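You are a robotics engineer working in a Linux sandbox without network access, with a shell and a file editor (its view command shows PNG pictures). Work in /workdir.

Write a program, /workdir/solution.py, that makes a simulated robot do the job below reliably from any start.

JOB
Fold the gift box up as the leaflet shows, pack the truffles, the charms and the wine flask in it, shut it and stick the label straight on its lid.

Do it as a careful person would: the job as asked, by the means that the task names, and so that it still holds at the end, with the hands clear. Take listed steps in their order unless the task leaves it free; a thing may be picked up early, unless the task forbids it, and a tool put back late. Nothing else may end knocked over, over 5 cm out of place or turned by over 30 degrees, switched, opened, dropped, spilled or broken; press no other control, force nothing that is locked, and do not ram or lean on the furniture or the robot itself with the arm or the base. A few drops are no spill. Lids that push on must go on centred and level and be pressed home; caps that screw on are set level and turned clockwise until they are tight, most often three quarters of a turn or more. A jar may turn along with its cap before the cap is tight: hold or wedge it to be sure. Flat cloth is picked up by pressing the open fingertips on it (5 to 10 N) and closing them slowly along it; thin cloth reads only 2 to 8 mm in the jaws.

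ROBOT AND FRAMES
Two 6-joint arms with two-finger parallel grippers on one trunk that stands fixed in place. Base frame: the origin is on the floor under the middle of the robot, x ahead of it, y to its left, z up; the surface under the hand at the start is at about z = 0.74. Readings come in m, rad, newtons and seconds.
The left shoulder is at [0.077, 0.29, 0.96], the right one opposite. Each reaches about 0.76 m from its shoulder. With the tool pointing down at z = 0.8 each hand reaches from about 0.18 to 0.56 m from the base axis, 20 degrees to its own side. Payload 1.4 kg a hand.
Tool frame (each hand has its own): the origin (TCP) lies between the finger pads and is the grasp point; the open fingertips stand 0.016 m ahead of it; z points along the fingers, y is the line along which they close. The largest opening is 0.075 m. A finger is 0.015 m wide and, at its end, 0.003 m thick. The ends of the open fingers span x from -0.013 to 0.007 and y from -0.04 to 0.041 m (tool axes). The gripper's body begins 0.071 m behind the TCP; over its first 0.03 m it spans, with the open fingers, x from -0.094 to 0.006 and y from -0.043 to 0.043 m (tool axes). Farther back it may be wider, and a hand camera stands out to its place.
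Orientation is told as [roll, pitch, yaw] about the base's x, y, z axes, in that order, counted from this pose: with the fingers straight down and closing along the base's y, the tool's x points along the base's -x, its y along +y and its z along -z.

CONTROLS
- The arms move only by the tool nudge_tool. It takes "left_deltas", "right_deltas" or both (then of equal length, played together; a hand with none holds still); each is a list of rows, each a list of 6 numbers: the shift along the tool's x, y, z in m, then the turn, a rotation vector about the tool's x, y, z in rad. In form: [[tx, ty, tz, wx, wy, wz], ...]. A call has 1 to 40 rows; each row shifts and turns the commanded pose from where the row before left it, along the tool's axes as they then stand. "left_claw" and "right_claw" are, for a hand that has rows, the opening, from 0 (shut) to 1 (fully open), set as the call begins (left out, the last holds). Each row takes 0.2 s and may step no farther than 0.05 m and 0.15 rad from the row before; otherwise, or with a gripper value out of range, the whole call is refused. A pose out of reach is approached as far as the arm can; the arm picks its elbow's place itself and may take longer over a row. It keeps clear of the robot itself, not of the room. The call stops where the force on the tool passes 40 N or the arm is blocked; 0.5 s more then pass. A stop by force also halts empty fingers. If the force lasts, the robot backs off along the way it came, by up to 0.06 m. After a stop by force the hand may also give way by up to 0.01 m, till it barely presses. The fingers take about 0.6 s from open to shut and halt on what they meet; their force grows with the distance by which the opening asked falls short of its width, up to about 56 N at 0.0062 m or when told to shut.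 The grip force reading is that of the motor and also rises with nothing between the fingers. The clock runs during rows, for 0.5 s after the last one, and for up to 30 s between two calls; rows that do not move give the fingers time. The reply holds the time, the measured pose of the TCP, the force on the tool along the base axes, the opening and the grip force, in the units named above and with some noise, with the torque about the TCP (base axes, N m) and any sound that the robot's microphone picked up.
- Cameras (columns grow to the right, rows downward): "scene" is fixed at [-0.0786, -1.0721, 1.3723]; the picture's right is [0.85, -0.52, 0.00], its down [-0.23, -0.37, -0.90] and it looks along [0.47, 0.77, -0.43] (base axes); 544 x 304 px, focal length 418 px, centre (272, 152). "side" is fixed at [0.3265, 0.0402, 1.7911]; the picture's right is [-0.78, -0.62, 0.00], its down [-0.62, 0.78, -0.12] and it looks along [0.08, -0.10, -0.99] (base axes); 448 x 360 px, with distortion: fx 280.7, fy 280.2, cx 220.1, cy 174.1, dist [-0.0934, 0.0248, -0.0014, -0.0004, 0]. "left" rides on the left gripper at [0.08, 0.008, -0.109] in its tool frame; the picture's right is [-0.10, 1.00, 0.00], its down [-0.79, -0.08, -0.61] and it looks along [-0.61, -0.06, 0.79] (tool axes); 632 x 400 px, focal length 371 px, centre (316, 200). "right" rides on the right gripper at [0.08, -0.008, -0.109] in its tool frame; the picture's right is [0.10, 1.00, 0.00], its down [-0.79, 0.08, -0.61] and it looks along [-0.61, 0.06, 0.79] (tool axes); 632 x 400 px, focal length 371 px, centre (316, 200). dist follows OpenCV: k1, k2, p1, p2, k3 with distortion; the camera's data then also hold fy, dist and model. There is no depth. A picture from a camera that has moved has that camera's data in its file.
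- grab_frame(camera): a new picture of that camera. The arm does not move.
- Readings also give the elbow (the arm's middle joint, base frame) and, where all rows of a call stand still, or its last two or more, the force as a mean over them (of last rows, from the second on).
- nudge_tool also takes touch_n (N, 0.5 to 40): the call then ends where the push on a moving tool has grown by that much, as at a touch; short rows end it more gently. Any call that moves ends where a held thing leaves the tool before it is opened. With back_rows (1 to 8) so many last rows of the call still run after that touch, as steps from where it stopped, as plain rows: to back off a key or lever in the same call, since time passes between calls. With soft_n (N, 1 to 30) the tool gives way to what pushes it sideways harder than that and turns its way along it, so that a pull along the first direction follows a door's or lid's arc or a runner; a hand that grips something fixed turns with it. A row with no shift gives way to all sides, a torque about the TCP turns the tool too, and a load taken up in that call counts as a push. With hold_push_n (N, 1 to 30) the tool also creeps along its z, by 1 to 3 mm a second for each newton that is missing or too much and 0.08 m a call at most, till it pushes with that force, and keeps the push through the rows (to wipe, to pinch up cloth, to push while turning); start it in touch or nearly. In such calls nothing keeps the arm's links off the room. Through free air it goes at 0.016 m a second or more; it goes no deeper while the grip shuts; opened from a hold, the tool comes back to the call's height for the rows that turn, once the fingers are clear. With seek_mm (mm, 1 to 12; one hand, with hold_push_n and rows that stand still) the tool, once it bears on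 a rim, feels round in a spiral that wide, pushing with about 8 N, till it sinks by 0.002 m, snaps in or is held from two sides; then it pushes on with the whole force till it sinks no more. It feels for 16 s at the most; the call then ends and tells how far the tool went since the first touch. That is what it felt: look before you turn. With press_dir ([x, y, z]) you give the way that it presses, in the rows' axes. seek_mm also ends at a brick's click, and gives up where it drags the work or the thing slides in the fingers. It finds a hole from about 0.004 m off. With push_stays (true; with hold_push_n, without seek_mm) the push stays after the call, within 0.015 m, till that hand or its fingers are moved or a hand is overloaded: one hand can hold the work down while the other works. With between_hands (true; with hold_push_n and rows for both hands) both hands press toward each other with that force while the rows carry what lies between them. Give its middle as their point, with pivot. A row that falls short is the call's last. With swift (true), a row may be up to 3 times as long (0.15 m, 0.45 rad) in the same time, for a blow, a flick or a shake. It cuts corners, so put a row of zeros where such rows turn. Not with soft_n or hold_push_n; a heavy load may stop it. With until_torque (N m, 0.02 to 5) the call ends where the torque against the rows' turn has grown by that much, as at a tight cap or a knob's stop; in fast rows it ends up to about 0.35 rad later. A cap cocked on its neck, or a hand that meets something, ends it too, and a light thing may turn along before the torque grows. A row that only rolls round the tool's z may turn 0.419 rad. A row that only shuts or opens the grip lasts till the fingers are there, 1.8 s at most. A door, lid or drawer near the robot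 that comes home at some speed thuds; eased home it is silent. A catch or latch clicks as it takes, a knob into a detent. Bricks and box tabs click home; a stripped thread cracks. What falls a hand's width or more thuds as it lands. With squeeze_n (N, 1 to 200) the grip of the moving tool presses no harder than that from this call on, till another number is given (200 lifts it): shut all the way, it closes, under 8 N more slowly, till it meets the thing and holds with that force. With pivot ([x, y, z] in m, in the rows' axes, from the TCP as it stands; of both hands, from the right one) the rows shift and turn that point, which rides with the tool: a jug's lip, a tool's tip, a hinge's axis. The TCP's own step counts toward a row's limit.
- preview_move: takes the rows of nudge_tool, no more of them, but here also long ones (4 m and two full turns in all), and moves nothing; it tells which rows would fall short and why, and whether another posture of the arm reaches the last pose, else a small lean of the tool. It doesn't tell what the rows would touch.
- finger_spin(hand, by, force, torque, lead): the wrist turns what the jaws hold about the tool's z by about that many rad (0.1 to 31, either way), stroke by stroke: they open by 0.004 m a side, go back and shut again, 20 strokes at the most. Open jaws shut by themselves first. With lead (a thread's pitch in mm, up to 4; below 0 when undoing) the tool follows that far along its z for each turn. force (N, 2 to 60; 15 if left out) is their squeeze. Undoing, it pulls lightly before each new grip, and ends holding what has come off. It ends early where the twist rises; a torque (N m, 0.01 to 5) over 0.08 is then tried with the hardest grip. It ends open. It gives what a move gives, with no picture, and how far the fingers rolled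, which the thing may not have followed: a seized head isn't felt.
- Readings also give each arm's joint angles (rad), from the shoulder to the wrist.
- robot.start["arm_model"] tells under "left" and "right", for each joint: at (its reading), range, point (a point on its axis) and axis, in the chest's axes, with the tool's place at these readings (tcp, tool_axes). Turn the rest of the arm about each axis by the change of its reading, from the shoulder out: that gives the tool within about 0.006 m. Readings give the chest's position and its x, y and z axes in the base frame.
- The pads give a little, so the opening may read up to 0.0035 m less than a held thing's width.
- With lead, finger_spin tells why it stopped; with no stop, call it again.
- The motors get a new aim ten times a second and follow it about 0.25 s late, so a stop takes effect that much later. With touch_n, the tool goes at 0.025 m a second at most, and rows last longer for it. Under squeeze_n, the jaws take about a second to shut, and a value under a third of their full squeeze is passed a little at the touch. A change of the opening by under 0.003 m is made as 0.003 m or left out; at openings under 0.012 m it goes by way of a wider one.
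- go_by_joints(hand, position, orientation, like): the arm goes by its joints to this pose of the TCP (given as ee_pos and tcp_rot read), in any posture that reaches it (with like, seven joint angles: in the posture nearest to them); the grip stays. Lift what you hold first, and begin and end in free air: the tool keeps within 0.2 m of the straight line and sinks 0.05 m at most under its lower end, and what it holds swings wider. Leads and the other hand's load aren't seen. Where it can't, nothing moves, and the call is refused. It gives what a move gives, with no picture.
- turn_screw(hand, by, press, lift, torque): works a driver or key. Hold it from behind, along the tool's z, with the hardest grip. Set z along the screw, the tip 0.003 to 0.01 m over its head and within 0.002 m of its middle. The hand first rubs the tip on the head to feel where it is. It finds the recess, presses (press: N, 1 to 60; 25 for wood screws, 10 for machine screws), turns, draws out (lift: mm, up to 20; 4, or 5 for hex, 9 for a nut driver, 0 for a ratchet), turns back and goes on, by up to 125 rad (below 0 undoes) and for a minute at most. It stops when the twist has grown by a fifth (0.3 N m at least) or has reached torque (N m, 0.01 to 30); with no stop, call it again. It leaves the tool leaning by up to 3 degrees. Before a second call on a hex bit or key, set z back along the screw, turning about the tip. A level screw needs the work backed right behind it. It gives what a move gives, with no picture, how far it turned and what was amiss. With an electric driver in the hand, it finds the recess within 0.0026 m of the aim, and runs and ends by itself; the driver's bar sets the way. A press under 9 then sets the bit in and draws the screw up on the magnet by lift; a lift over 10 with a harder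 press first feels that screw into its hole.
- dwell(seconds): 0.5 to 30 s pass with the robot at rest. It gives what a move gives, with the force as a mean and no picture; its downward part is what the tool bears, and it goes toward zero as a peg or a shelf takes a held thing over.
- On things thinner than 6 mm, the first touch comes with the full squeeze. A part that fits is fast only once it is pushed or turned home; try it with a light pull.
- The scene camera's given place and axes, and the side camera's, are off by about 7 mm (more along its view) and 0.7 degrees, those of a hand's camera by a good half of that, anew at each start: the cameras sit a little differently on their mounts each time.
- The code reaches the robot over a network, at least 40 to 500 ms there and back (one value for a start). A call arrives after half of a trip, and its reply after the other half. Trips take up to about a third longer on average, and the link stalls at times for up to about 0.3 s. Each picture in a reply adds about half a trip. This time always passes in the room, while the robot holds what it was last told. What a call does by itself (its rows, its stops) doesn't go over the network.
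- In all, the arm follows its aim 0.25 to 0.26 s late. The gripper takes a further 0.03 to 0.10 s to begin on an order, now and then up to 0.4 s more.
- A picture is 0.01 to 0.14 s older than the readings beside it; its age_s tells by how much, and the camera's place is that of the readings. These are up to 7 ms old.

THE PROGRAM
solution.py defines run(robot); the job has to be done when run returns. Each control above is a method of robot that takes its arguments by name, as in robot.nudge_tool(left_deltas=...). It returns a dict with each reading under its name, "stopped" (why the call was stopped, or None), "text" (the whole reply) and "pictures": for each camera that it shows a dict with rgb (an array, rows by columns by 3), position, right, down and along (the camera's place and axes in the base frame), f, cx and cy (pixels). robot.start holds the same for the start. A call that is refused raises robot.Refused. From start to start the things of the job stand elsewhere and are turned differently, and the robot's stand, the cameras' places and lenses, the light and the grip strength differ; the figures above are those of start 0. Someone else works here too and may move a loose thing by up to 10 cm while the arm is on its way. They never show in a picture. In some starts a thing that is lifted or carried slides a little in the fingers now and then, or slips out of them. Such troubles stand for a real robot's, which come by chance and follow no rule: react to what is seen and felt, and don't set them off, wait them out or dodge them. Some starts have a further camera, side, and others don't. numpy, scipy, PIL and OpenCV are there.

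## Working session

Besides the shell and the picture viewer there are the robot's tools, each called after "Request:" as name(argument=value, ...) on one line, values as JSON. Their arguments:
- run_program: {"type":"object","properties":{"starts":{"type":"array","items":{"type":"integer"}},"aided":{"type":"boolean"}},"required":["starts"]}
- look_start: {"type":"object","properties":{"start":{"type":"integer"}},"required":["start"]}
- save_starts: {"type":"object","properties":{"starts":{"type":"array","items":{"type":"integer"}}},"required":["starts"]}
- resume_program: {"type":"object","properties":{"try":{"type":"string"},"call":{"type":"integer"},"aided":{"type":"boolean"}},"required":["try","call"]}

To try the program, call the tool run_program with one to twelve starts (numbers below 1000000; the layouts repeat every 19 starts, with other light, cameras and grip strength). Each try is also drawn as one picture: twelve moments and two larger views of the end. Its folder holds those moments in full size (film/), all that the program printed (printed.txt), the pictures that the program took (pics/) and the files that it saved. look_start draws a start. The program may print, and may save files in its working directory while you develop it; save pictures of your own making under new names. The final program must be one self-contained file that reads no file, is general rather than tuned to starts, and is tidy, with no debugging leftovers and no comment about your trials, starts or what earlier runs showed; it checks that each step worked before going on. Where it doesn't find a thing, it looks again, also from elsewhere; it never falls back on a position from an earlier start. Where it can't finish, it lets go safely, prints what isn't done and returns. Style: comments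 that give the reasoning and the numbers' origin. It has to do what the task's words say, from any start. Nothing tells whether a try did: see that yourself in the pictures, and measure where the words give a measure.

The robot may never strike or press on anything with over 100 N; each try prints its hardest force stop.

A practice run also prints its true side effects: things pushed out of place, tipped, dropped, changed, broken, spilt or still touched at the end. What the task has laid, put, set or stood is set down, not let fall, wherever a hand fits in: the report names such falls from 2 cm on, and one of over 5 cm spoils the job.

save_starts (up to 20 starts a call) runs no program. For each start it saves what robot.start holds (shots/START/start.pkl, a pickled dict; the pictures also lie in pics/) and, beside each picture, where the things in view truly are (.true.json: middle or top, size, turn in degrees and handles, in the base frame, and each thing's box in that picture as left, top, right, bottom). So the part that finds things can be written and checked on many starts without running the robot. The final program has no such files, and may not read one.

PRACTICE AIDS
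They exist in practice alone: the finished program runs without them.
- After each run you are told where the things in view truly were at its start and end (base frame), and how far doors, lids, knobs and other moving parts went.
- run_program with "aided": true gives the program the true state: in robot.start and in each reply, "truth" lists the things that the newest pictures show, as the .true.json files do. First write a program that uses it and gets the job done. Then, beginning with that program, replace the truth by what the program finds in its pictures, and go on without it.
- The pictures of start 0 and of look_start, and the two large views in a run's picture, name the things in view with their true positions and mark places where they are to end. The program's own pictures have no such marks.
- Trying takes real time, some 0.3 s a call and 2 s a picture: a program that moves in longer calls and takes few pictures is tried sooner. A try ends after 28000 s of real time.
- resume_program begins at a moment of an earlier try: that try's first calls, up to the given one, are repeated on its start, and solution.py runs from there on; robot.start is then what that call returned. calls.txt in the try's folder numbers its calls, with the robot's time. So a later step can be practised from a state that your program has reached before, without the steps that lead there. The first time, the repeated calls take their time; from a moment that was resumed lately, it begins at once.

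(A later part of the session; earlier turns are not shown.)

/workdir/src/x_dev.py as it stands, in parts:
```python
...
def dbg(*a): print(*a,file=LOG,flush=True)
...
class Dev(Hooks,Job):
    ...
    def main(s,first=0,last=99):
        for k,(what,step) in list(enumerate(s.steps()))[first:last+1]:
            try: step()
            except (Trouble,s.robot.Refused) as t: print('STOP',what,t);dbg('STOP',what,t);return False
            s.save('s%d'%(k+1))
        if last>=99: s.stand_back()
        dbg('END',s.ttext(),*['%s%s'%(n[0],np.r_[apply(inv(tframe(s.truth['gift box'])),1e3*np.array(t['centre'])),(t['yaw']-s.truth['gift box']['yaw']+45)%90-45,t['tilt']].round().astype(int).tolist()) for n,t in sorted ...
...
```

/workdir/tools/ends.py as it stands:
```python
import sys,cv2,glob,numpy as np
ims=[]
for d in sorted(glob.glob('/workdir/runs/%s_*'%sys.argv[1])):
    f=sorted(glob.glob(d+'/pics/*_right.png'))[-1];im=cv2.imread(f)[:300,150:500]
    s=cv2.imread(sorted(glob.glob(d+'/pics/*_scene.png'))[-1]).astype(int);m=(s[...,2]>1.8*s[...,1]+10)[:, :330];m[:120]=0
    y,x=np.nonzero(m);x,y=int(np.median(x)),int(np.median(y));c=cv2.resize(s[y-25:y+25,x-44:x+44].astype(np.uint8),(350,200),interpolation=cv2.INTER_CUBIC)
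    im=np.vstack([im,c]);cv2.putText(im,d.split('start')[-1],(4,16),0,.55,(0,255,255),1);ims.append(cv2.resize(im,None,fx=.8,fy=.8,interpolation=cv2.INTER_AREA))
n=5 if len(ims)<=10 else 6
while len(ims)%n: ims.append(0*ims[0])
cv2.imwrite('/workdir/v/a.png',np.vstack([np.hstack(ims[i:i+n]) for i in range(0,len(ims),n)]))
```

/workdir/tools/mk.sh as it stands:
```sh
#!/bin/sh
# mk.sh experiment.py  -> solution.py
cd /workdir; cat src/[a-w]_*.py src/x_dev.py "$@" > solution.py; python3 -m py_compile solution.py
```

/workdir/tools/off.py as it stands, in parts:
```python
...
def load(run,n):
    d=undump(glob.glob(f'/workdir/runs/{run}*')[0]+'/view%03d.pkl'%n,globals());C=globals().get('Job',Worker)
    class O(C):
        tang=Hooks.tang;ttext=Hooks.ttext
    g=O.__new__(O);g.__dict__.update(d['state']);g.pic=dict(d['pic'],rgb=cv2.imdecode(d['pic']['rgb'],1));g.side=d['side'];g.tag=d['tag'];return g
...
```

```bash
cd /workdir; python3 tools/ends.py 171; for d in runs/171_*; do echo "$d: $(cat $d/printed.txt)"; done; grep -n "LABEL_PLACE *=" -B4 -A2 src/*.py; grep -n "def pack\b" -A22 src/f_pack.py; grep -n "def pack_item" -A42 src/f_pack.py; grep -n "def lies_in_box" -A22 src/f_pack.py
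```

```text
runs/171_start325: 
runs/171_start326: 
runs/171_start327: 
runs/171_start328: 
runs/171_start329: 
runs/171_start330: 
runs/171_start331: 
runs/171_start332: 
runs/171_start333: 
runs/171_start334: 
runs/171_start335: 
runs/171_start336: 
src/f_pack.py-2-
src/f_pack.py-3-# ---------------------------------------------------------------- packing, shutting, labelling
src/f_pack.py-4-
src/f_pack.py-5-LID_TOP = 71.5
src/f_pack.py:6:LABEL_PLACE = pose(None, (-1, -18, LID_TOP))     # on the leaflet it lies right of the lid's middle
src/f_pack.py-7-LABEL_ON_FEEDER = pose(None, (-43, 0, 75))      # it overhangs toward the robot
src/f_pack.py-8-# Leaning toward its shoulder, the left hand reaches the box farther from the tray.
289:    def pack(self):
290-        self.vacated = self.tray.frame      # the first of the goods lies in its middle
291-        self.bring_box()
292-        # The first lies to the left, as the fingers widen to the right; the others leave room
293-        # for a finger beside the left wall.
294-        for name, Y in zip(self.goods, (5, 0, 2)):
295-            self.attempt("packing the " + name, None, self.pack_item, name, Y, tries=4)
296-
297-    # ------------------------------------------------------------ the lid
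298-
299-    def fold_wing(self, s):
300-        """Bends the wing right over: if it rested under 85 degrees, it would land on the wall."""
301-        wing, lid = ("wing", s), self.box.angles["lid"]
302-        lever = 46 - 3 * self.retries       # of 61; nearer in, the lid's crease would give first
303-
304-        def at(angle, yaw, lean_x, lean_y, push=0.0, gap=4):
305-            # The push first swings the lid forward and in the end back, wherever it stood. The
306-            # finger has to allow for 12 degrees on the left, and for 5 on the right.
307-            swung = np.interp(angle, (45, 150), (8.5 + 3.5 * s, -9))
308-            angles = {"back": 89, "lid": lid + (swung - lid) * min(push / 3, 1), wing: angle}
309-            p, normal = on_panel(wing, angles, 188, (82 + lever) * s, gap)
310-            R = attitude(yaw * s, lean_x, lean_y * s)
311-            # Slowly, or the wrist's lag would swing the fingertip off the wing's end.
260:    def pack_item(self, name, Y):
261-        """Lays one of the goods on those that are in the box, lengthwise, with its middle at Y."""
262-        item = self.goods[name]
263-        if self.grips_item():       # an earlier try was stopped with it in the jaws
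264-            self.put_back()
265-        self.look(LEFT, {"lid": 3})
266-        if not self.arm[LEFT].reaches(PACK_ROUTE, self.box.frame, -5):
267-            self.take_box()
268-            self.bring_box()
269-        try:
270-            frame, grip = self.get_round(item)
271-        except Trouble:     # it may have fallen where the box hides it, or the lid bars the hand
272-            self.retrieve(item)
273-            frame, grip = self.get_round(item)
274-        self.vacated, turned = item.frame, yaw_of(inv(frame) @ item.frame)
275-        if "neck" in item.panels:       # it is gripped by its body, 11 mm off its middle
276-            Y -= 11 * cosd(turned)
277-        try:
278-            set_down = self.lay_in(item, frame, grip, Y)
279-        except Trouble:
280-            self.put_back()
281-            raise
282-        inside = self.lies_in_box(item, turned, Y)
283-        self.go(LEFT, PACK_ROUTE[-2:-4:-1], squeeze_n=200)
284-        # What was set down between the walls is inside, seen or not, unless the box has been moved.
285-        if not inside and (not set_down or self.has_moved([self.view(None)])):
286-            raise Trouble("it isn't in the box")
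287-        self.stack += item.heights[1] - 4
288-
289-    def pack(self):
290-        self.vacated = self.tray.frame      # the first of the goods lies in its middle
291-        self.bring_box()
292-        # The first lies to the left, as the fingers widen to the right; the others leave room
293-        # for a finger beside the left wall.
294-        for name, Y in zip(self.goods, (5, 0, 2)):
295-            self.attempt("packing the " + name, None, self.pack_item, name, Y, tries=4)
296-
297-    # ------------------------------------------------------------ the lid
298-
299-    def fold_wing(self, s):
300-        """Bends the wing right over: if it rested under 85 degrees, it would land on the wall."""
301-        wing, lid = ("wing", s), self.box.angles["lid"]
302-        lever = 46 - 3 * self.retries       # of 61; nearer in, the lid's crease would give first
176:    def lies_in_box(self, item, turned, Y):
177-        """It is dim in there, so less contrast has to do. A second look gets round a glare."""
178-        for spot in ((-13, 35, 115), (-22, 10, 125)):
179-            self.settle(LEFT, Way(PACKING, spot, step=20), self.box.frame, OPENING)
180-            item.frame = self.box.frame @ pose(turn_z(turned), (0, Y, self.stack - 5))
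181-            view = self.glance(LEFT)
182-            if self.shows(view, item, least=0.2) or self.shows(view, item, 36, 30, 0.2):
183-                return True
184-        return False
185-
186-    def put_back(self, lean=LEAN):
187-        """Takes the hand back along the route, and what it may still hold to the place last vacated."""
188-        (frame, grip), way = self.item_grip(self.vacated, lean), self.arm[LEFT].way
189-        route, grip = self.route_from(frame), grip.but(R=lean @ grip.R)
190-        self.go(LEFT, [way.but((0, 0, max(0, TABLE_Z + 110 - way.p[2])), step=15)], frame=BASE)
191-        behind = [w for w in route[::-1] if w.p[1] > apply(inv(self.box.frame), way.p)[1]]
192-        if behind:
193-            self.go(LEFT, behind)
194-        if self.arm[LEFT].width > 20:
195-            lifted = grip.but((0, 0, 95), step=25)
196-            self.go(LEFT, [lifted, grip.but((0, 0, 30), step=20)], frame=frame)
197-            with contextlib.suppress(Trouble):      # stopped by force, it is down already
198-                self.go(LEFT, [grip.but((0, 0, 3), step=5)], frame=frame)
```

View /workdir/v/a.png

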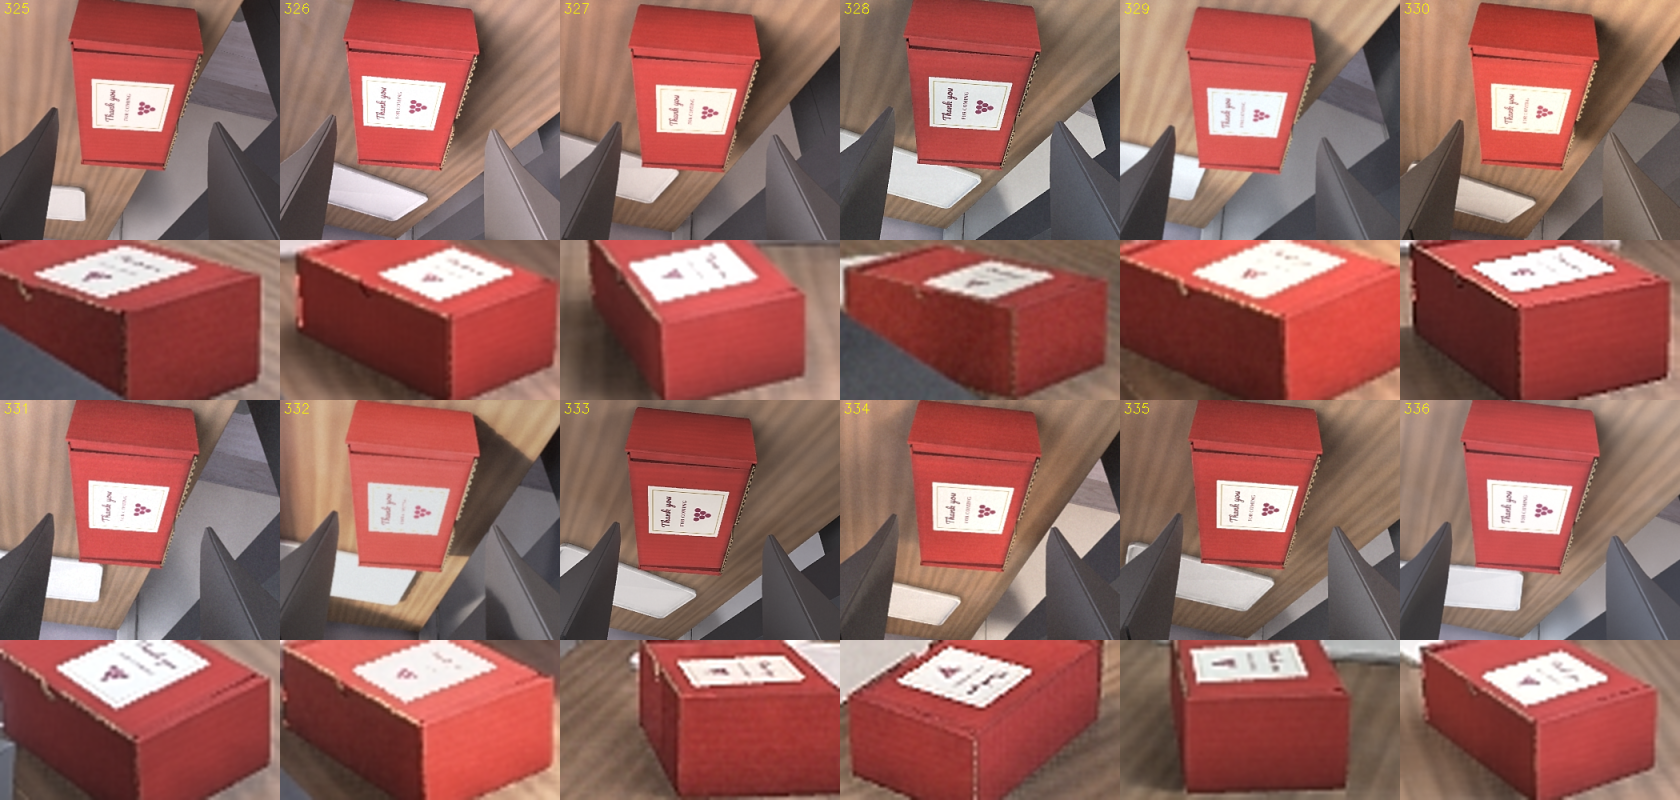

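```bash
cd /workdir && python3 - <<'E'
import glob,cv2,numpy as np,os
rows=[]
for s in (331,332,333,334):
    d='runs/171_start%d'%s
    F=sorted(glob.glob(d+'/pics/*_left.png'))
    # hand pictures in the packing phase
    import json
    sel=[]
    for f in F:
        j=json.load(open(f[:-4]+'.json'));p=j.get('position')
        sel.append((os.path.basename(f)[:3],np.round(p,2).tolist()))
    print(s,len(F),[a for a,b in sel][-26:])
E
```

```text
331 40 ['156', '161', '177', '268', '271', '274', '276', '278', '288', '291', '294', '296', '298', '308', '311', '314', '316', '318', '328', '331', '357', '365', '374', '380', '390', '410']
332 40 ['160', '166', '182', '282', '285', '288', '290', '292', '302', '305', '308', '310', '312', '322', '325', '328', '330', '332', '342', '345', '371', '379', '388', '394', '404', '424']
333 41 ['176', '181', '197', '287', '290', '293', '295', '297', '307', '310', '313', '315', '317', '327', '330', '333', '335', '337', '347', '350', '375', '383', '392', '398', '408', '428']
334 54 ['319', '330', '332', '335', '345', '357', '360', '362', '364', '374', '377', '380', '382', '384', '394', '397', '423', '431', '435', '443', '447', '455', '464', '470', '481', '501']
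```

View /workdir/runs/171_start334/film.png

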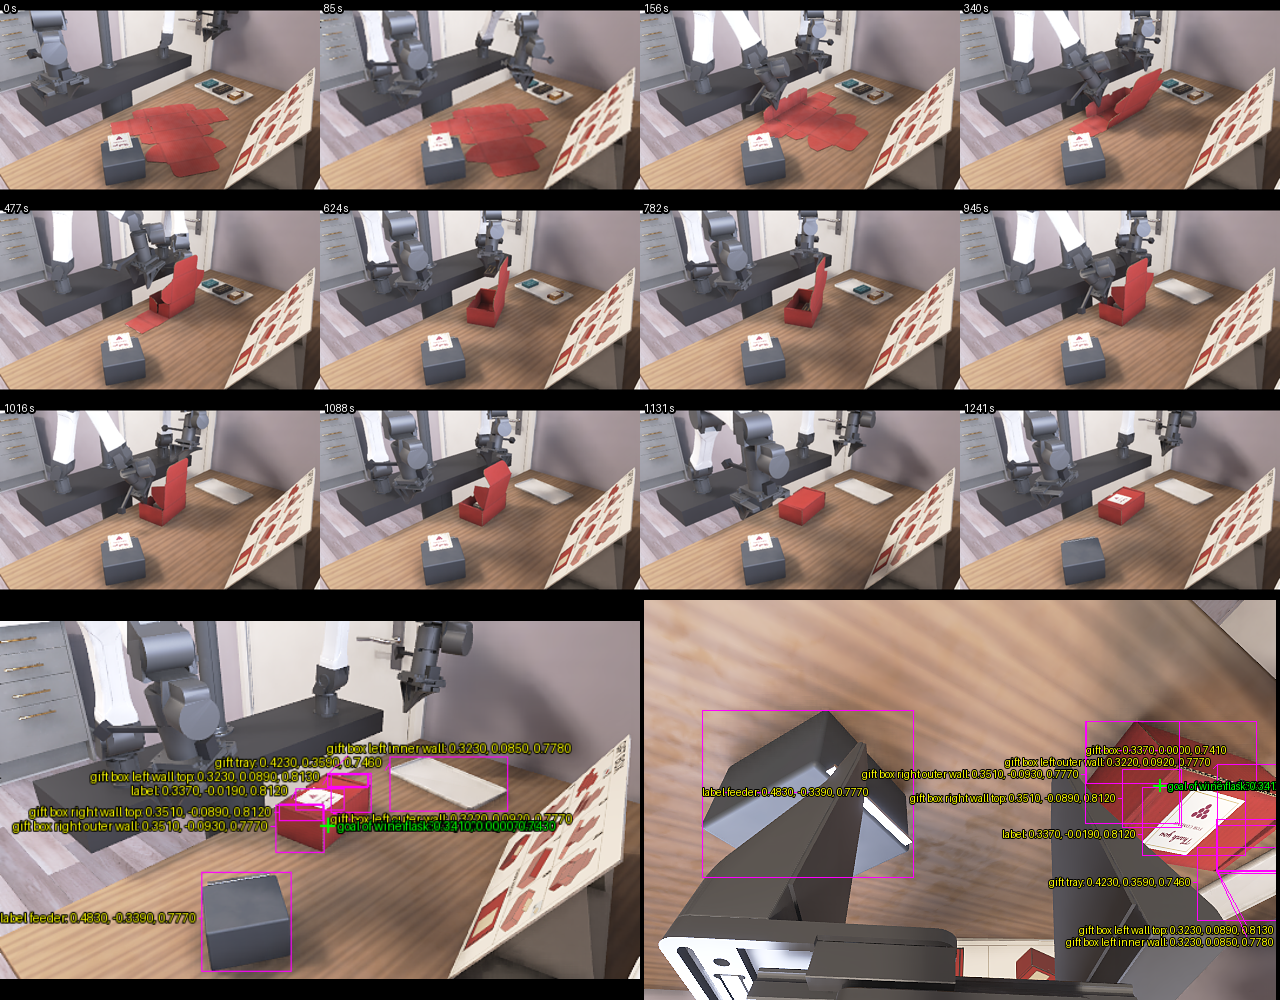

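```bash
cd /workdir && python3 - <<'E'
import glob,cv2,numpy as np,os
def im(s,n):
    a=cv2.resize(cv2.imread('runs/171_start%d/pics/%s_left.png'%(s,n)),(280,177),interpolation=cv2.INTER_AREA)
    a=(255*(a/255.)**0.7).astype(np.uint8)
    cv2.putText(a,'%d/%s'%(s,n),(2,14),0,.5,(0,255,255),1);return a
L=[im(331,'308'),im(331,'328'),im(332,'322'),im(332,'342'),im(333,'327'),im(333,'347')]
N=[os.path.basename(f)[:3] for f in sorted(glob.glob('runs/171_start334/pics/*_left.png'))]
N=[n for n in N if 280<=int(n)<=397];print(N)
L+=[im(334,n) for n in N]
while len(L)%6: L.append(np.zeros_like(L[0]))
cv2.imwrite('v/b.png',np.vstack([np.hstack(L[i:i+6]) for i in range(0,len(L),6)]))
E
```

```text
['281', '284', '286', '288', '298', '301', '304', '306', '308', '312', '319', '330', '332', '335', '345', '357', '360', '362', '364', '374', '377', '380', '382', '384', '394', '397']
```

View /workdir/v/b.png

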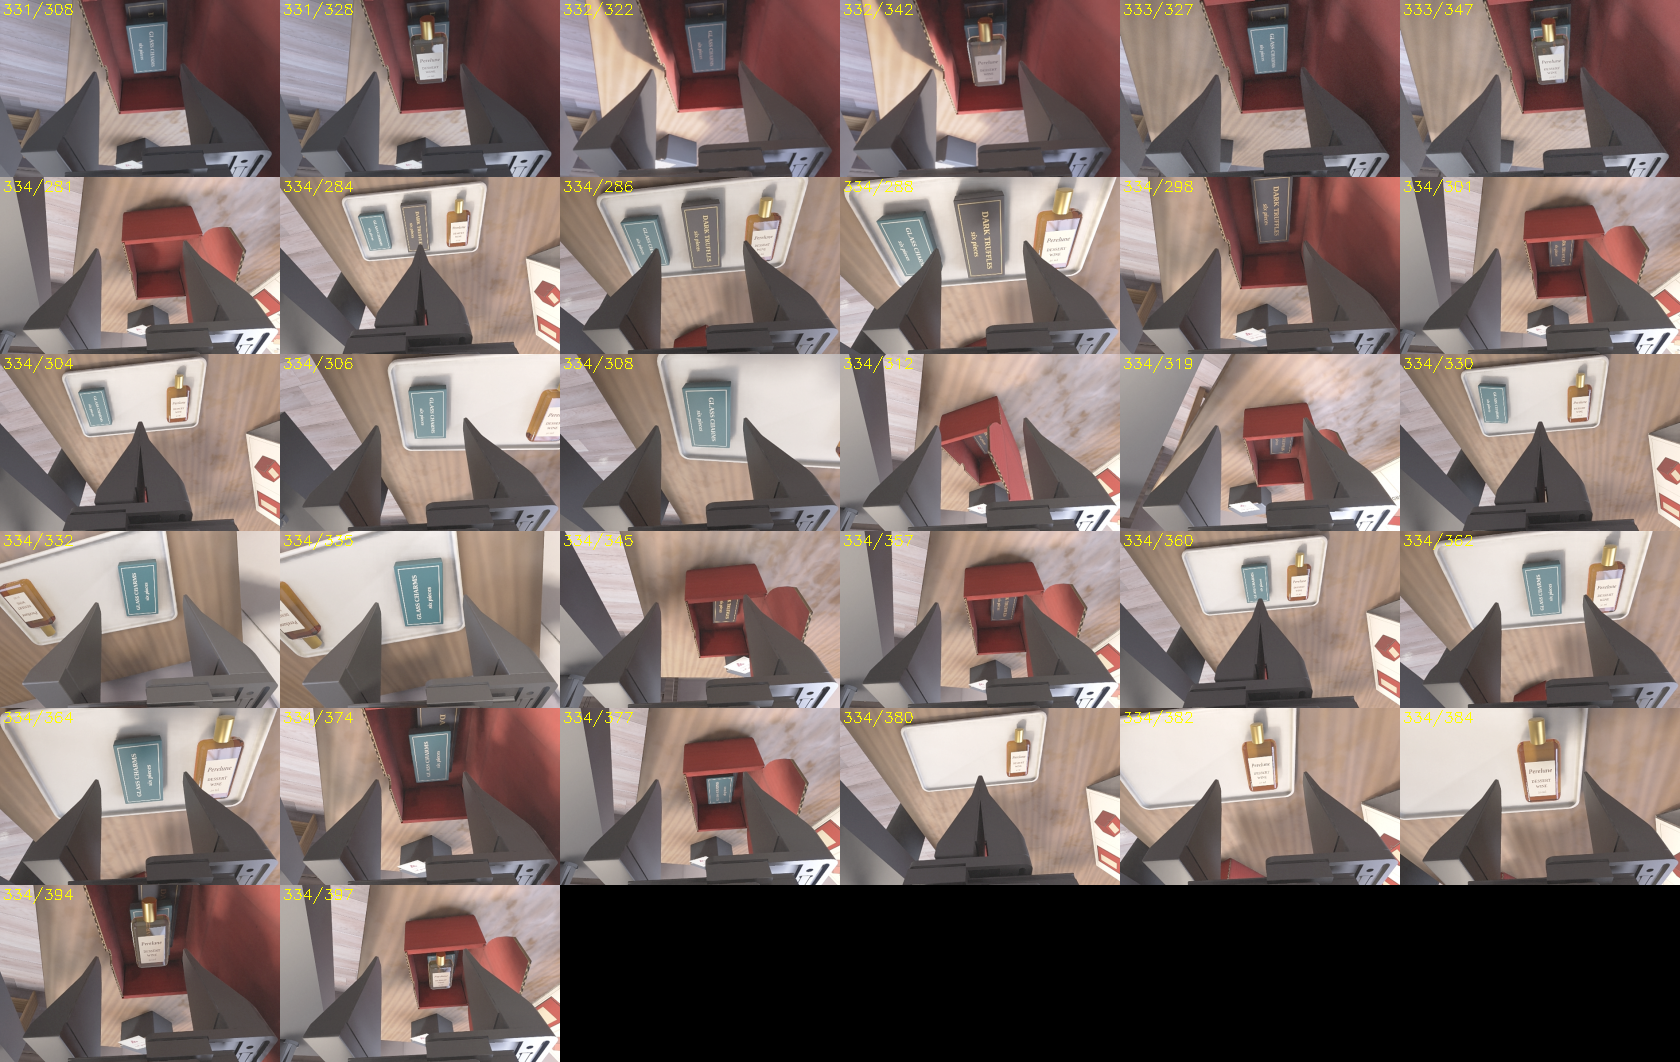

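```bash
cd /workdir && ls runs/171_start334/pics/*.png | xargs -n1 basename | awk -F_ '$1>=298 && $1<=322' | tr '\n' ' '; sed -n 284,306p runs/171_start334/calls.txt | tr '\n' ';'; grep -n "def get_round" -A26 src/f_pack.py; grep -n "def retrieve" -A36 src/f_pack.py; python3 - <<'E'
import glob,cv2,numpy as np,os
F=[f for f in sorted(glob.glob('runs/171_start334/pics/*_scene.png')) if 298<=int(os.path.basename(f)[:3])<=322]
L=[]
for f in F:
    a=cv2.resize(cv2.imread(f)[40:230,200:500],None,fx=1.4,fy=1.4);cv2.putText(a,os.path.basename(f)[:3],(2,14),0,.5,(0,255,255),1);L.append(a)
while len(L)%3: L.append(np.zeros_like(L[0]))
cv2.imwrite('v/b.png',np.vstack([np.hstack(L[i:i+3]) for i in range(0,len(L),3)]))
E
```

```text
298_left.png 301_left.png 302_scene.png 304_left.png 306_left.png 308_left.png 312_left.png 313_scene.png 319_left.png 320_scene.png 284 688.8 s grab_frame;285 694.2 s nudge_tool;286 696.1 s nudge_tool;287 697.4 s nudge_tool;288 699.1 s nudge_tool;289 701.8 s nudge_tool;290 703.1 s nudge_tool;291 705.8 s nudge_tool;292 709.6 s nudge_tool;293 714.9 s nudge_tool;294 715.2 s grab_frame;295 723.9 s nudge_tool;296 724.3 s grab_frame;297 727.5 s nudge_tool;298 727.8 s grab_frame;299 730.4 s nudge_tool;300 732.5 s nudge_tool;301 734.6 s nudge_tool;302 735.6 s nudge_tool;303 742.2 s nudge_tool;304 744.2 s nudge_tool;305 746.9 s nudge_tool;306 750.8 s nudge_tool;154:    def get_round(self, item, lean=LEAN):
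155-        """Ends with the open jaws round one of the goods; gives the grip and its frame."""
156-        for _ in range(3):
157-            frame, grip = self.find_item(item, lean)
158-            grip = grip.but(R=lean @ grip.R)
159-            if self.straddle(item, frame, grip):
160-                return frame, grip
161-        raise Trouble("there is no room for the fingers")
162-
163-    def grips_item(self):
164-        return 38 < self.arm[LEFT].width < 56       # the goods are 46 to 50 mm wide
165-
166-    def check_grip(self):
167-        if not self.grips_item():
168-            raise Trouble("it isn't in the jaws")
169-
170-    def lift_item(self, frame, grip):
171-        self.go(LEFT, [grip.but(rest=5)], 0, frame, squeeze_n=30)
172-        self.check_grip()
173-        self.go(LEFT, [grip.but((0, 0, 12), step=6), grip.but((0, 0, 95), step=25)], frame=frame)
174-        self.check_grip()
175-
176-    def lies_in_box(self, item, turned, Y):
177-        """It is dim in there, so less contrast has to do. A second look gets round a glare."""
178-        for spot in ((-13, 35, 115), (-22, 10, 125)):
179-            self.settle(LEFT, Way(PACKING, spot, step=20), self.box.frame, OPENING)
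180-            item.frame = self.box.frame @ pose(turn_z(turned), (0, Y, self.stack - 5))
225:    def retrieve(self, item):
226-        """Lays one of the goods back that lies beside the box. The box makes way meanwhile."""
227-
228-        def lay_back(lean):
229-            frame, grip = self.get_round(item, lean)
230-            try:
231-                self.lift_item(frame, grip)
232-            finally:
233-                self.put_back(lean)
234-
235-        self.withdraw(LEFT)
236-        self.take_box()
237-        self.carry(LEFT, (365, self.box.frame[1, 3] - 120, 10), lambda job: job.leave_box(), 5)
238-        self.leave_box()
239-        # Without its lean, the hand can take it whichever way it lies, close to the robot too.
240-        self.attempt("laying it back", None, lay_back, np.eye(3), tries=2)
241-        self.take_box()
242-        self.bring_box()
243-
244-    def lay_in(self, item, frame, grip, Y):
245-        """Carries one of the goods into the box. Gives False if it slipped out over the box."""
246-        route, laid = self.route_from(frame), Way(PACKING, (0, Y, self.stack + 2.5), step=4)
247-        above = laid.but((-4, 0, 98 - self.stack), step=25)
248-        self.lift_item(frame, grip)
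249-        self.go(LEFT, route[:-3] + [route[-3].but(rest=3)])
250-        self.check_grip()
251-        if self.has_moved([self.view(None)]):
252-            raise Trouble("the box has been moved")
253-        self.go(LEFT, [route[-2], above.but(rest=3)])
254-        if self.arm[LEFT].width < 20:
255-            return False
256-        self.go(LEFT, [laid.but((0, 0, 10), step=20), laid.but(force=(0, 0, -3), rest=1)])
257-        self.go(LEFT, [laid.but(rest=3), above.but((4, 0, 0), step=20)], 57, squeeze_n=200)
258-        return True
259-
260-    def pack_item(self, name, Y):
261-        """Lays one of the goods on those that are in the box, lengthwise, with its middle at Y."""
```

View /workdir/v/b.png

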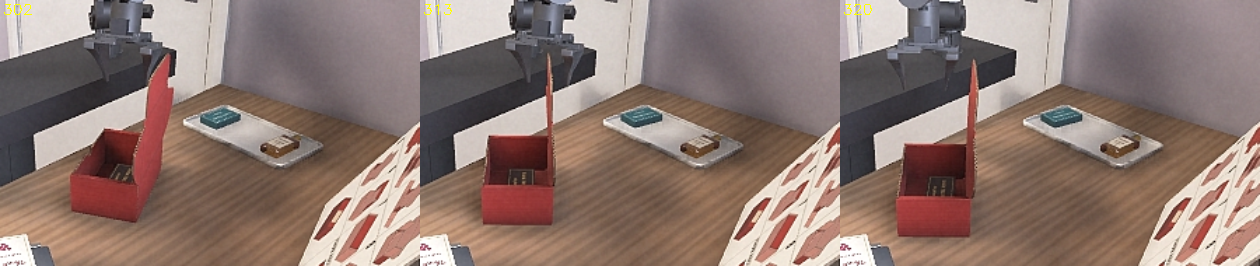

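```bash
cd /workdir && python3 - <<'E'
import glob,os,json,numpy as np
d='runs/171_start334'
F=[f for f in sorted(glob.glob(d+'/pics/*.png')) if not os.path.basename(f).startswith('000')]
C=[l.split() for l in open(d+'/calls.txt') if l[0].isdigit()]
G=[c for c in C if c[-1]=='grab_frame'];print(len(F),len(G))
M={c[0]:f for c,f in zip(G,F)}
for c in C:
    if 630<float(c[1])<705:
        f=M.get(c[0]);print(c[0],c[1],c[-1][:5],os.path.basename(f)+str(np.round(json.load(open(f[:-4]+'.json'))['position'],3)) if f else '')
E
sed -n 8,153p src/f_pack.py
```

```text
122 122
260 632.0 nudge 
261 634.9 nudge 
262 635.3 grab_ 298_left.png[0.293 0.121 0.963]
263 637.4 nudge 
264 640.1 nudge 
265 640.5 grab_ 301_left.png[0.226 0.218 0.989]
266 641.0 grab_ 302_scene.png[ 0.965 -0.673  1.304]
267 645.6 nudge 
268 645.9 grab_ 304_left.png[0.455 0.511 1.074]
269 650.4 nudge 
270 650.7 grab_ 306_left.png[0.368 0.494 0.971]
271 653.9 nudge 
272 654.3 grab_ 308_left.png[0.379 0.47  0.923]
273 660.0 nudge 
274 662.9 nudge 
275 669.9 nudge 
276 670.2 grab_ 312_left.png[0.23  0.222 0.987]
277 670.8 grab_ 313_scene.png[ 0.965 -0.673  1.304]
278 675.5 nudge 
279 678.2 nudge 
280 680.0 nudge 
281 682.7 nudge 
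282 687.8 nudge 
283 688.2 grab_ 319_left.png[0.155 0.133 0.984]
284 688.8 grab_ 320_scene.png[ 0.965 -0.673  1.304]
285 694.2 nudge 
286 696.1 nudge 
287 697.4 nudge 
288 699.1 nudge 
289 701.8 nudge 
290 703.1 nudge 
# Leaning toward its shoulder, the left hand reaches the box farther from the tray.
LEAN = expm([np.radians(-12), 0, 0])
PACKING = LEAN @ attitude(-90)
# The way from the tray into the box leads round the lid's wing, and high over the wall.
PACK_ROUTE = [Way(PACKING, p, step=30)
              for p in ((10, 215, 130), (-25, 165, 130), (-15, 60, 130), (-3, 0, 130))]
# On its way to the left wall, the hand turns where the lid's wing isn't.
TO_WALL = [Way(attitude(-90), (-62, 130, 105)), Way(wall_grip(LEFT).R, (-62, 90, 105))]


def on_tuck(lid, tuck):
    """The motions of the tuck flap and of the lid, from their flat places."""
    poses = panel_poses({"back": 89, "lid": lid, "tuck": tuck})
    return poses["tuck"], poses["lid"]


def label_ways(R):
    """The outermost of the waypoints by which the label is peeled off or laid on."""
    return [Way(R, p) for p in ((-66, 0, 40), (-52, 0, 0), (-22, 0, 0), (10, 0, 90))]


class Job(Folder):
    """Packs, shuts and labels the folded box."""

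    def __init__(self, robot):
        super().__init__(robot)
        self.goods = make_goods()
        self.label = Thing.block((80, 70), white, (0, 0.2))
        self.stack = 3.0                # height of the floor, or of the goods on it
        self.vacated = None             # a free place for one of the goods, clear of the box

    # ------------------------------------------------------------ the goods

    def item_grip(self, place, lean):
        """The frame in which to take one of the goods, either way round, and the grip in it.

        The hand looks at it in that attitude, and then takes it with the further `lean`.
        """
        first = 180 * (abs(yaw_of(place)) > 90)
        for turn, across in itertools.product((0, 180), (0, 6, 12, 18, 25, -6, -12)):
            # Leaning across the item, the jaws turn it square to them as they shut.
            grip = Way(attitude(-90, -across * cosd(turn)), (0, 0, 8), step=10)
            frame = place @ pose(turn_z(first + turn))
            ways = [grip.but((0, 0, z), R=R) for z in (0, 100) for R in (grip.R, lean @ grip.R)]
            if self.arm[LEFT].reaches(ways, frame):
                return frame, grip
        raise Trouble("it is out of reach")

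    def route_from(self, frame):
        """The waypoints from over a place of the goods to over the box."""
        X, Y, _ = apply(inv(self.box.frame), frame[:3, 3])
        return ([Way(PACKING, (X, 215, 120), step=30)] if X > 10 and Y < 215 else []) + PACK_ROUTE

    def room_for_hand(self, frame, grip, lean):
        """How far the hand keeps off the box, on its way down to one of the goods and up again."""
        ways = [grip.but((0, 0.35 * z, z)) for z in (95, 50)]
        ways += [grip.but((0, 0, z), R=lean @ grip.R) for z in (0, 95)]
        ways = [self.arm[LEFT].way] + [way.within(frame) for way in ways]
        ways.append(self.route_from(frame)[0].within(self.box.frame))
        card = apply(self.box.frame, self.box.rim_points())
        return min(clearance(apply(inv(way.blend(last, t).pose()), card), hull)
                   for last, way in zip(ways, ways[1:]) for t in (0.25, 0.5, 0.75, 1)
                   for hull in hand_hulls(OPENING))

    def shows(self, view, item, span=24, turn=6, least=0.33):
        """Whether one of the goods is in the view close to its frame, which is then set."""
        for mark in item.marks:
            mark.frame = item.frame
            stands_out = mark.search([view], span, turn, 2, 2)
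            on_edge = mark.fit([view], (8, 6), reaches=(6, 4, 3))
            outlined = mark.edges(view, 4)[4].sum() / len(mark.rim["body"])
            if stands_out * on_edge > least and outlined > 0.45:
                item.frame = mark.frame
                return True
        return False

    def find_neck(self, view, flask):
        """The flask's label looks the same either way round; the gilt neck tells which way it lies."""
        neck = Thing({"neck": flask.panels["neck"]}, amber, (14, 14))

        def contrast(frame):
            neck.frame = frame
            return neck.search([view], 3, 0, 3)

        about_label = pose(turn_z(180), 2 * flask.marks[0].outline["body"].mean(0))
        flask.frame = max(flask.frame, flask.frame @ about_label, key=contrast)

    def spot_item(self, item, span, turn):
        """Whether the left camera shows one of the goods within `span` of its frame."""
        view, start, beyond = self.glance(LEFT), item.frame, self.tray.frame[1, 3] + 160
        view.hide(self.box.hulls() + [corners((0, 200), (-900, 900), (TABLE_Z, 850)),
                                      corners((0, 900), (beyond, 900), [TABLE_Z])], 5)
        for _ in range(4 if span > 100 else 1):
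            item.frame = start
            item.search([view], span, turn, 6, 10, 0.7)
            if self.shows(view, item):
                if "neck" in item.panels:
                    self.find_neck(view, item)
                return True
            view.hide(item.hulls(), 0)      # that was something else of the same colour
        return False

    def find_item(self, item, lean):
        """Finds one of the goods, on the tray or off it, and ends with the open hand over it."""
        tray, yaw = self.tray.frame[:3, 3], (yaw_of(self.tray.frame) + 90) % 180 - 90
        between = (tray + self.box.frame[:3, 3]) / 2
        for centre, turn in ((tray, yaw - 90), (tray - (0, 40, 0), yaw - 80), (between, -90),
                             (tray, -10), (tray + (110, 0, 0), -10)):
            self.aim(LEFT, attitude(turn), centre, 350, 0)
            item.frame = planar(*centre[:2], 0)
            if not self.spot_item(item, 222, 180):
                continue
            # The second look comes as late as it can, in case someone has moved the thing.
            for height in (95, 50):
                X, Y, _ = apply(inv(self.tray.frame), item.frame[:3, 3])
                item.frame[2, 3] = TABLE_Z - 4.5 * (abs(X) > 135 or abs(Y) > 75)
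                frame, grip = self.item_grip(item.frame, lean)
                if self.room_for_hand(frame, grip, lean) < 0:
                    raise Trouble("it lies too near the box")
                self.settle(LEFT, grip.but((0, 0.35 * height, height), step=40), frame, OPENING)
                if not self.spot_item(item, 18, 10):
                    break
            else:
                return self.item_grip(item.frame, lean)
        raise Trouble("it isn't found")

    def straddle(self, item, frame, grip):
        """Lowers the open jaws round one of the goods. Gives False if they had to make room first.

        A finger that comes down on a neighbour stops 16 mm over the tray, and its torque tells
        which one it is. The thing is then drawn away from that side by its top.
        """
        arm = self.arm[LEFT]
        self.go(LEFT, [grip.but((0, 0, 28), step=20), grip.but((0, 0, 4), rest=2)], 68, frame)
        T, push = inv(frame) @ arm.true(), arm.felt[2]
        if push < 10 or apply(T, lowest(T[:3, :3], arm.width))[2] + FLEX * push < 14:
            return True
        away = np.sign(arm.moment @ frame[:3, 1]) * np.array([1, 0, 0])
        above = Way(grip.R, (0, 0, item.heights[1] + 12), lowest(grip.R), step=10)
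        pressing = above.but((0, 0, -12), force=(0, 0, -6), step=4, rest=2)
        drawn = pressing.but(14 * away, force=4 * away + (0, 0, -6), step=3, rest=2)
        self.go(LEFT, [grip.but((0, 0, 35), step=10)], frame=frame)
        self.go(LEFT, [above.but(rest=4), pressing, drawn, drawn.but(force=(0, 0, -2)),
                       above.but(14 * away, step=5), above.but((0, 0, 70), step=20)], 0, frame)
        return False
```

```bash
cd /workdir && sed -n 199,224p src/f_pack.py; cat > dev/q3.py <<'E'


def run(robot):
    g=robot.g=Dev(robot);g.watch=('pack_item','retrieve')
    gr=Dev.get_round
    def get_round(s,*a):
        try: return gr(s,*a)
        except Trouble as t: dbg('GET_ROUND',t);raise
    Dev.get_round=get_round
    g.main(0,5)
E
tools/mk.sh dev/q3.py
```

```text
            self.go(LEFT, [self.arm[LEFT].way.but(rest=3), lifted.within(frame)], OPENING, BASE)
        self.go(LEFT, route[:-2], OPENING, squeeze_n=200)

    def take_box(self):
        """Takes the open box by its left wall, high enough to pass over the goods' ends."""
        self.look(LEFT, {"lid": 3})
        self.go(LEFT, TO_WALL)
        self.take_wall(LEFT, 8, above=16)

    def leave_box(self):
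        self.let_go(LEFT)
        self.go(LEFT, TO_WALL[::-1])

    def bring_box(self):
        """Slides the held box to where it is packed, and lets go of it."""

        def work(job):
            job.let_go(LEFT)
            job.go(LEFT, PACK_ROUTE + [PACK_ROUTE[-1].but((0, 0, -125))])

        # Turned to the left, the upright lid is out of the way of the left wrist. Its wing
        # stands 145 mm out, and over the tray the gripper's body reaches 95 mm toward it.
        self.carry(LEFT, (358, min(0, self.tray.frame[1, 3] - 300), 27), work, 5)
        self.leave_box()
        self.look(LEFT, {"lid": 3})
```

Request:
run_program(starts=[334], aided=true)

```text
start 334: the program ran to its end; ended at 725 s after 300 calls; force stops 0; side effects: none; picture: runs/172_start334/film.png
truly, at the start (base frame, m): gift box middle [0.414, -0.035, 0.741], turned -122.0 degrees; truffles middle [0.423, 0.36, 0.753], turned -98.0 degrees; gift box inside top [0.418, -0.037, 0.743], turned -122.0 degrees; charms middle [0.339, 0.372, 0.753], turned -98.0 degrees; wine flask middle [0.507, 0.347, 0.755], turned -8.0 degrees; label middle [0.447, -0.317, 0.815], turned -121.0 degrees; door lever middle [0.039, 0.622, 1.021], turned to -0.0 degrees (shut 0.0, open 40.0); label feeder middle [0.484, -0.339, 0.777], turned -121.0 degrees; gift box right inner wall middle [0.307, -0.21, 0.741], turned to 0.0 degrees (shut 90.0, open 0.0); gift tray middle [0.423, 0.36, 0.746], turned -98.0 degrees; gift box right wall top middle [0.327, -0.178, 0.741], turned to 0.0 degrees (shut 90.0, open 0.0); gift box right back ear middle [0.431, -0.18, 0.741], turned to 0.0 degrees (shut 90.0, open 0.0); gift box right outer wall middle [0.347, -0.144, 0.741],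 turned to -0.0 degrees (shut 90.0, open 0.0); gift box right lid wing middle [0.513, -0.222, 0.741], turned to 0.0 degrees (shut 90.0, open 0.0); gift box right front ear middle [0.277, -0.085, 0.741], turned to -0.0 degrees (shut 90.0, open 0.0); gift box back wall middle [0.493, -0.083, 0.741], turned to -0.0 degrees (shut 90.0, open 0.0)
truly, at the end (base frame, m): gift box middle [0.363, -0.003, 0.741], turned -64.0 degrees; truffles middle [0.361, 0.004, 0.751], turned -65.0 degrees; gift box inside top [0.367, -0.001, 0.743], turned -64.0 degrees; charms middle [0.36, -0.002, 0.768], turned -64.0 degrees; wine flask middle [0.364, -0.003, 0.786], turned 25.0 degrees; label middle [0.447, -0.317, 0.815], turned -121.0 degrees; gift box left lid wing middle [0.371, 0.121, 0.867], turned to -1.4 degrees (shut 90.0, open 0.0); gift box left wall top middle [0.324, 0.078, 0.812], turned to 93.3 degrees (shut 90.0, open 0.0); gift box left outer wall middle [0.323, 0.081, 0.777], turned to 89.6 degrees (shut 90.0, open 0.0); gift box left front ear middle [0.296, 0.065, 0.776], turned to 89.5 degrees (shut 90.0, open 0.0); gift box left inner wall middle [0.326, 0.075, 0.777], turned to 86.1 degrees (shut 90.0, open 0.0); gift box left back ear middle [0.353, 0.092, 0.776], turned to 89.5 degrees (shut 90.0, open 0.0); gift box lid middle [0.417, 0.023, 0.867], turned to -1.4 degrees (shut 90.0, open 0.0); gift box tuck flap middle [0.421, 0.025, 0.954], turned to -0.4 degrees (shut 90.0, open 0.0); gift box front wall middle [0.312, -0.027, 0.777], turned to 89.6 degrees (shut 90.0, open 0.0); gift box back wall middle [0.415, 0.022, 0.777], turned to 89.1 degrees (shut 90.0, open 0.0)
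truly, parts that move: door lever turns from 0 (shut) to 40 (open) degrees: -0 at the start, -0 to -0 on the way, -0 at the end; gift box right inner wall turns from 90 (shut) to 0 (open) degrees: 0 at the start, -2.1 to 109 on the way, 86.1 at the end; gift box right wall top turns from 90 (shut) to 0 (open) degrees: 0 at the start, -2.5 to 99.5 on the way, 93.3 at the end; gift box right back ear turns from 90 (shut) to 0 (open) degrees: 0 at the start, -0.2 to 143.9 on the way, 89.5 at the end; gift box right outer wall turns from 90 (shut) to 0 (open) degrees: -0 at the start, -6.6 to 90.4 on the way, 89.6 at the end; gift box right lid wing turns from 90 (shut) to 0 (open) degrees: 0 at the start, -1.3 to 0.4 on the way, -1.2 at the end; gift box right front ear turns from 90 (shut) to 0 (open) degrees: -0 at the start, -24.5 to 143.3 on the way, 89.5 at the end; gift box back wall turns from 90 (shut) to 0 (open) degrees: -0 at the start, -0.1 to 138.6 on the way, 89.1 at the end
```

```bash
cd /workdir && cp old/final_v4.py solution.py; sed -n '/pack_item truffles/,$p' runs/172_start334/dbg.txt | sed 's/|.*box(/| box(/' | cut -c1-190 | head -50
```

```text
641 c240 pack_item truffles  | box(363 -3 y26 t0)
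      c261 L [-30 150 145]>[-29 150 149] F[-1  0  0] w75 | box(363 -3 y26 t0)
    settle off 3.7
    look L v63 q0.99  e(1.1 3.6 y-0.6) ri+4 rt-3 li+4 lt-3 sh [-0.7  2.3 -1.6]
      c264 L [254 358 203]>[255 354 204] F[-2  0  0] w0 | box(363 -3 y26 t0)
    settle off 4.5
      c266 L [155 386 103]>[154 388 104] F[ 2  1 -1] w75 | box(363 -3 y26 t0)
    settle off 2.8
      c268 L [144 370  58]>[144 372  59] F[0 0 2] w75 | box(363 -3 y26 t0)
    settle off 2.9
    item v67 harms e(-5.0 6.4 y-0.7) [361.0   4.0  25.0] [339.0 372.0  -8.0] [507.0 347.0  82.0]
      c270 L [135 354  12]>[135 359  13] F[0 0 1] w68 | box(363 -3 y26 t0)
      strad low [33.7  8.1  7.8] F [ 0.2 -0.1  0.8] M [ 21.3  -6.9 -20.0] lean -6
      c271 L [135 354   8]>[134 358   9] F[ 0 -1  4] w49 | box(363 -3 y26 t0)
      c272 L [135 354 103]>[134 358 102] F[ 0 -1 -2] w49 | box(363 -3 y26 t0)
      c273 L [-25 165 130]>[-26 169 131] F[ 1 -1  0] w49 | box(363 -3 y26 t0)
      c275 L [ -4   0 100]>[ -7   4 101] F[0 0 0] w49 | box(363 -3 y26 t0)
      c276 L [ 0  0 24]>[-4  6 26] F[ 2 -2 11] w49 | box(363 -3 y26 t0)
      c277 L [  0   0 100]>[-4  5 98] F[ 1  0 -1] w57 | box(363 -3 y26 t0)
      c278 L [-13  35 115]>[-16  41 114] F[ 2 -2  0] w75 | box(363 -3 y26 t0)
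    settle off 6.3
     inbox True v69 0
      c280 L [-25 165 130]>[-25 163 131] F[ 2 -2  0] w75 | box(363 -3 y26 t0)
683 c260 pack_item charms  | box(363 -3 y26 t0)
      c281 L [-30 150 145]>[-30 149 144] F[-1  0  0] w75 | box(363 -3 y26 t0)
    look L v70 q1.00  e(1.1 3.6 y-0.6) ri+4 rt-3 li+4 lt-3 sh [-0.9  2.4 -1.4]
      c284 L [254 358 203]>[255 356 204] F[-2 -1 -1] w0 | box(363 -3 y26 t0)
      c286 L [292 282 103]>[292 280 105] F[-2  0 -1] w75 | box(363 -3 y26 t0)
    settle off 3.0
      c288 L [285 267  58]>[286 264  59] F[1 0 1] w75 | box(363 -3 y26 t0)
    settle off 3.2
    item v74 flask e(-1.8 -2.8 y-0.3) [361.0   4.0  25.0] [359.0  -1.0  26.0] [507.0 347.0  82.0]
      c290 L [275 250  12]>[275 249  15] F[0 0 1] w68 | box(363 -3 y26 t0)
      strad low [-35.7   4.3  13.1] F [0.3 0.3 0.7] M [-32.6  15.5 -10.0] lean -0
      c291 L [275 250   8]>[275 249  10] F[-3 -1  1] w46 | box(363 -3 y26 t0)
      c292 L [275 250 103]>[274 248 105] F[-1  0 -2] w46 | box(363 -3 y26 t0)
      c293 L [-25 165 130]>[-27 163 131] F[-1  1 -1] w46 | box(363 -3 y26 t0)
      c295 L [ -4  -9 100]>[ -4 -10 101] F[-1  3 -1] w46 | box(363 -3 y26 t0)
      c296 L [ 0 -9 40]>[  0 -10  43] F[-1  1  8] w46 | box(363 -3 y26 t0)
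      c297 L [  0  -9 100]>[  0 -10 100] F[ 0 -1 -2] w56 | box(363 -3 y26 t0)
      c298 L [-13  35 115]>[-13  34 116] F[-1  0 -1] w74 | box(363 -3 y26 t0)
     inbox True v76 0
      c300 L [-25 165 130]>[-25 165 131] F[ 2 -2  0] w74 | box(363 -3 y26 t0)
725 c280 pack_item wine flask  | box(363 -3 y26 t0)
SAVED s6 call 300 t=725
END B=89 F=90 lbe=90 lfe=90 li=86 lo=90 lt=93 rbe~90 rfe~90 ri~86 ro~90 rt~93 box(363 -3 y26 t0) c[-2, 2, 28, 0, 0] l[-62, -319, 75, 33, 0] t[1, 7, 11, -1, 0] w[1, 0, 46, -1, 0]
```

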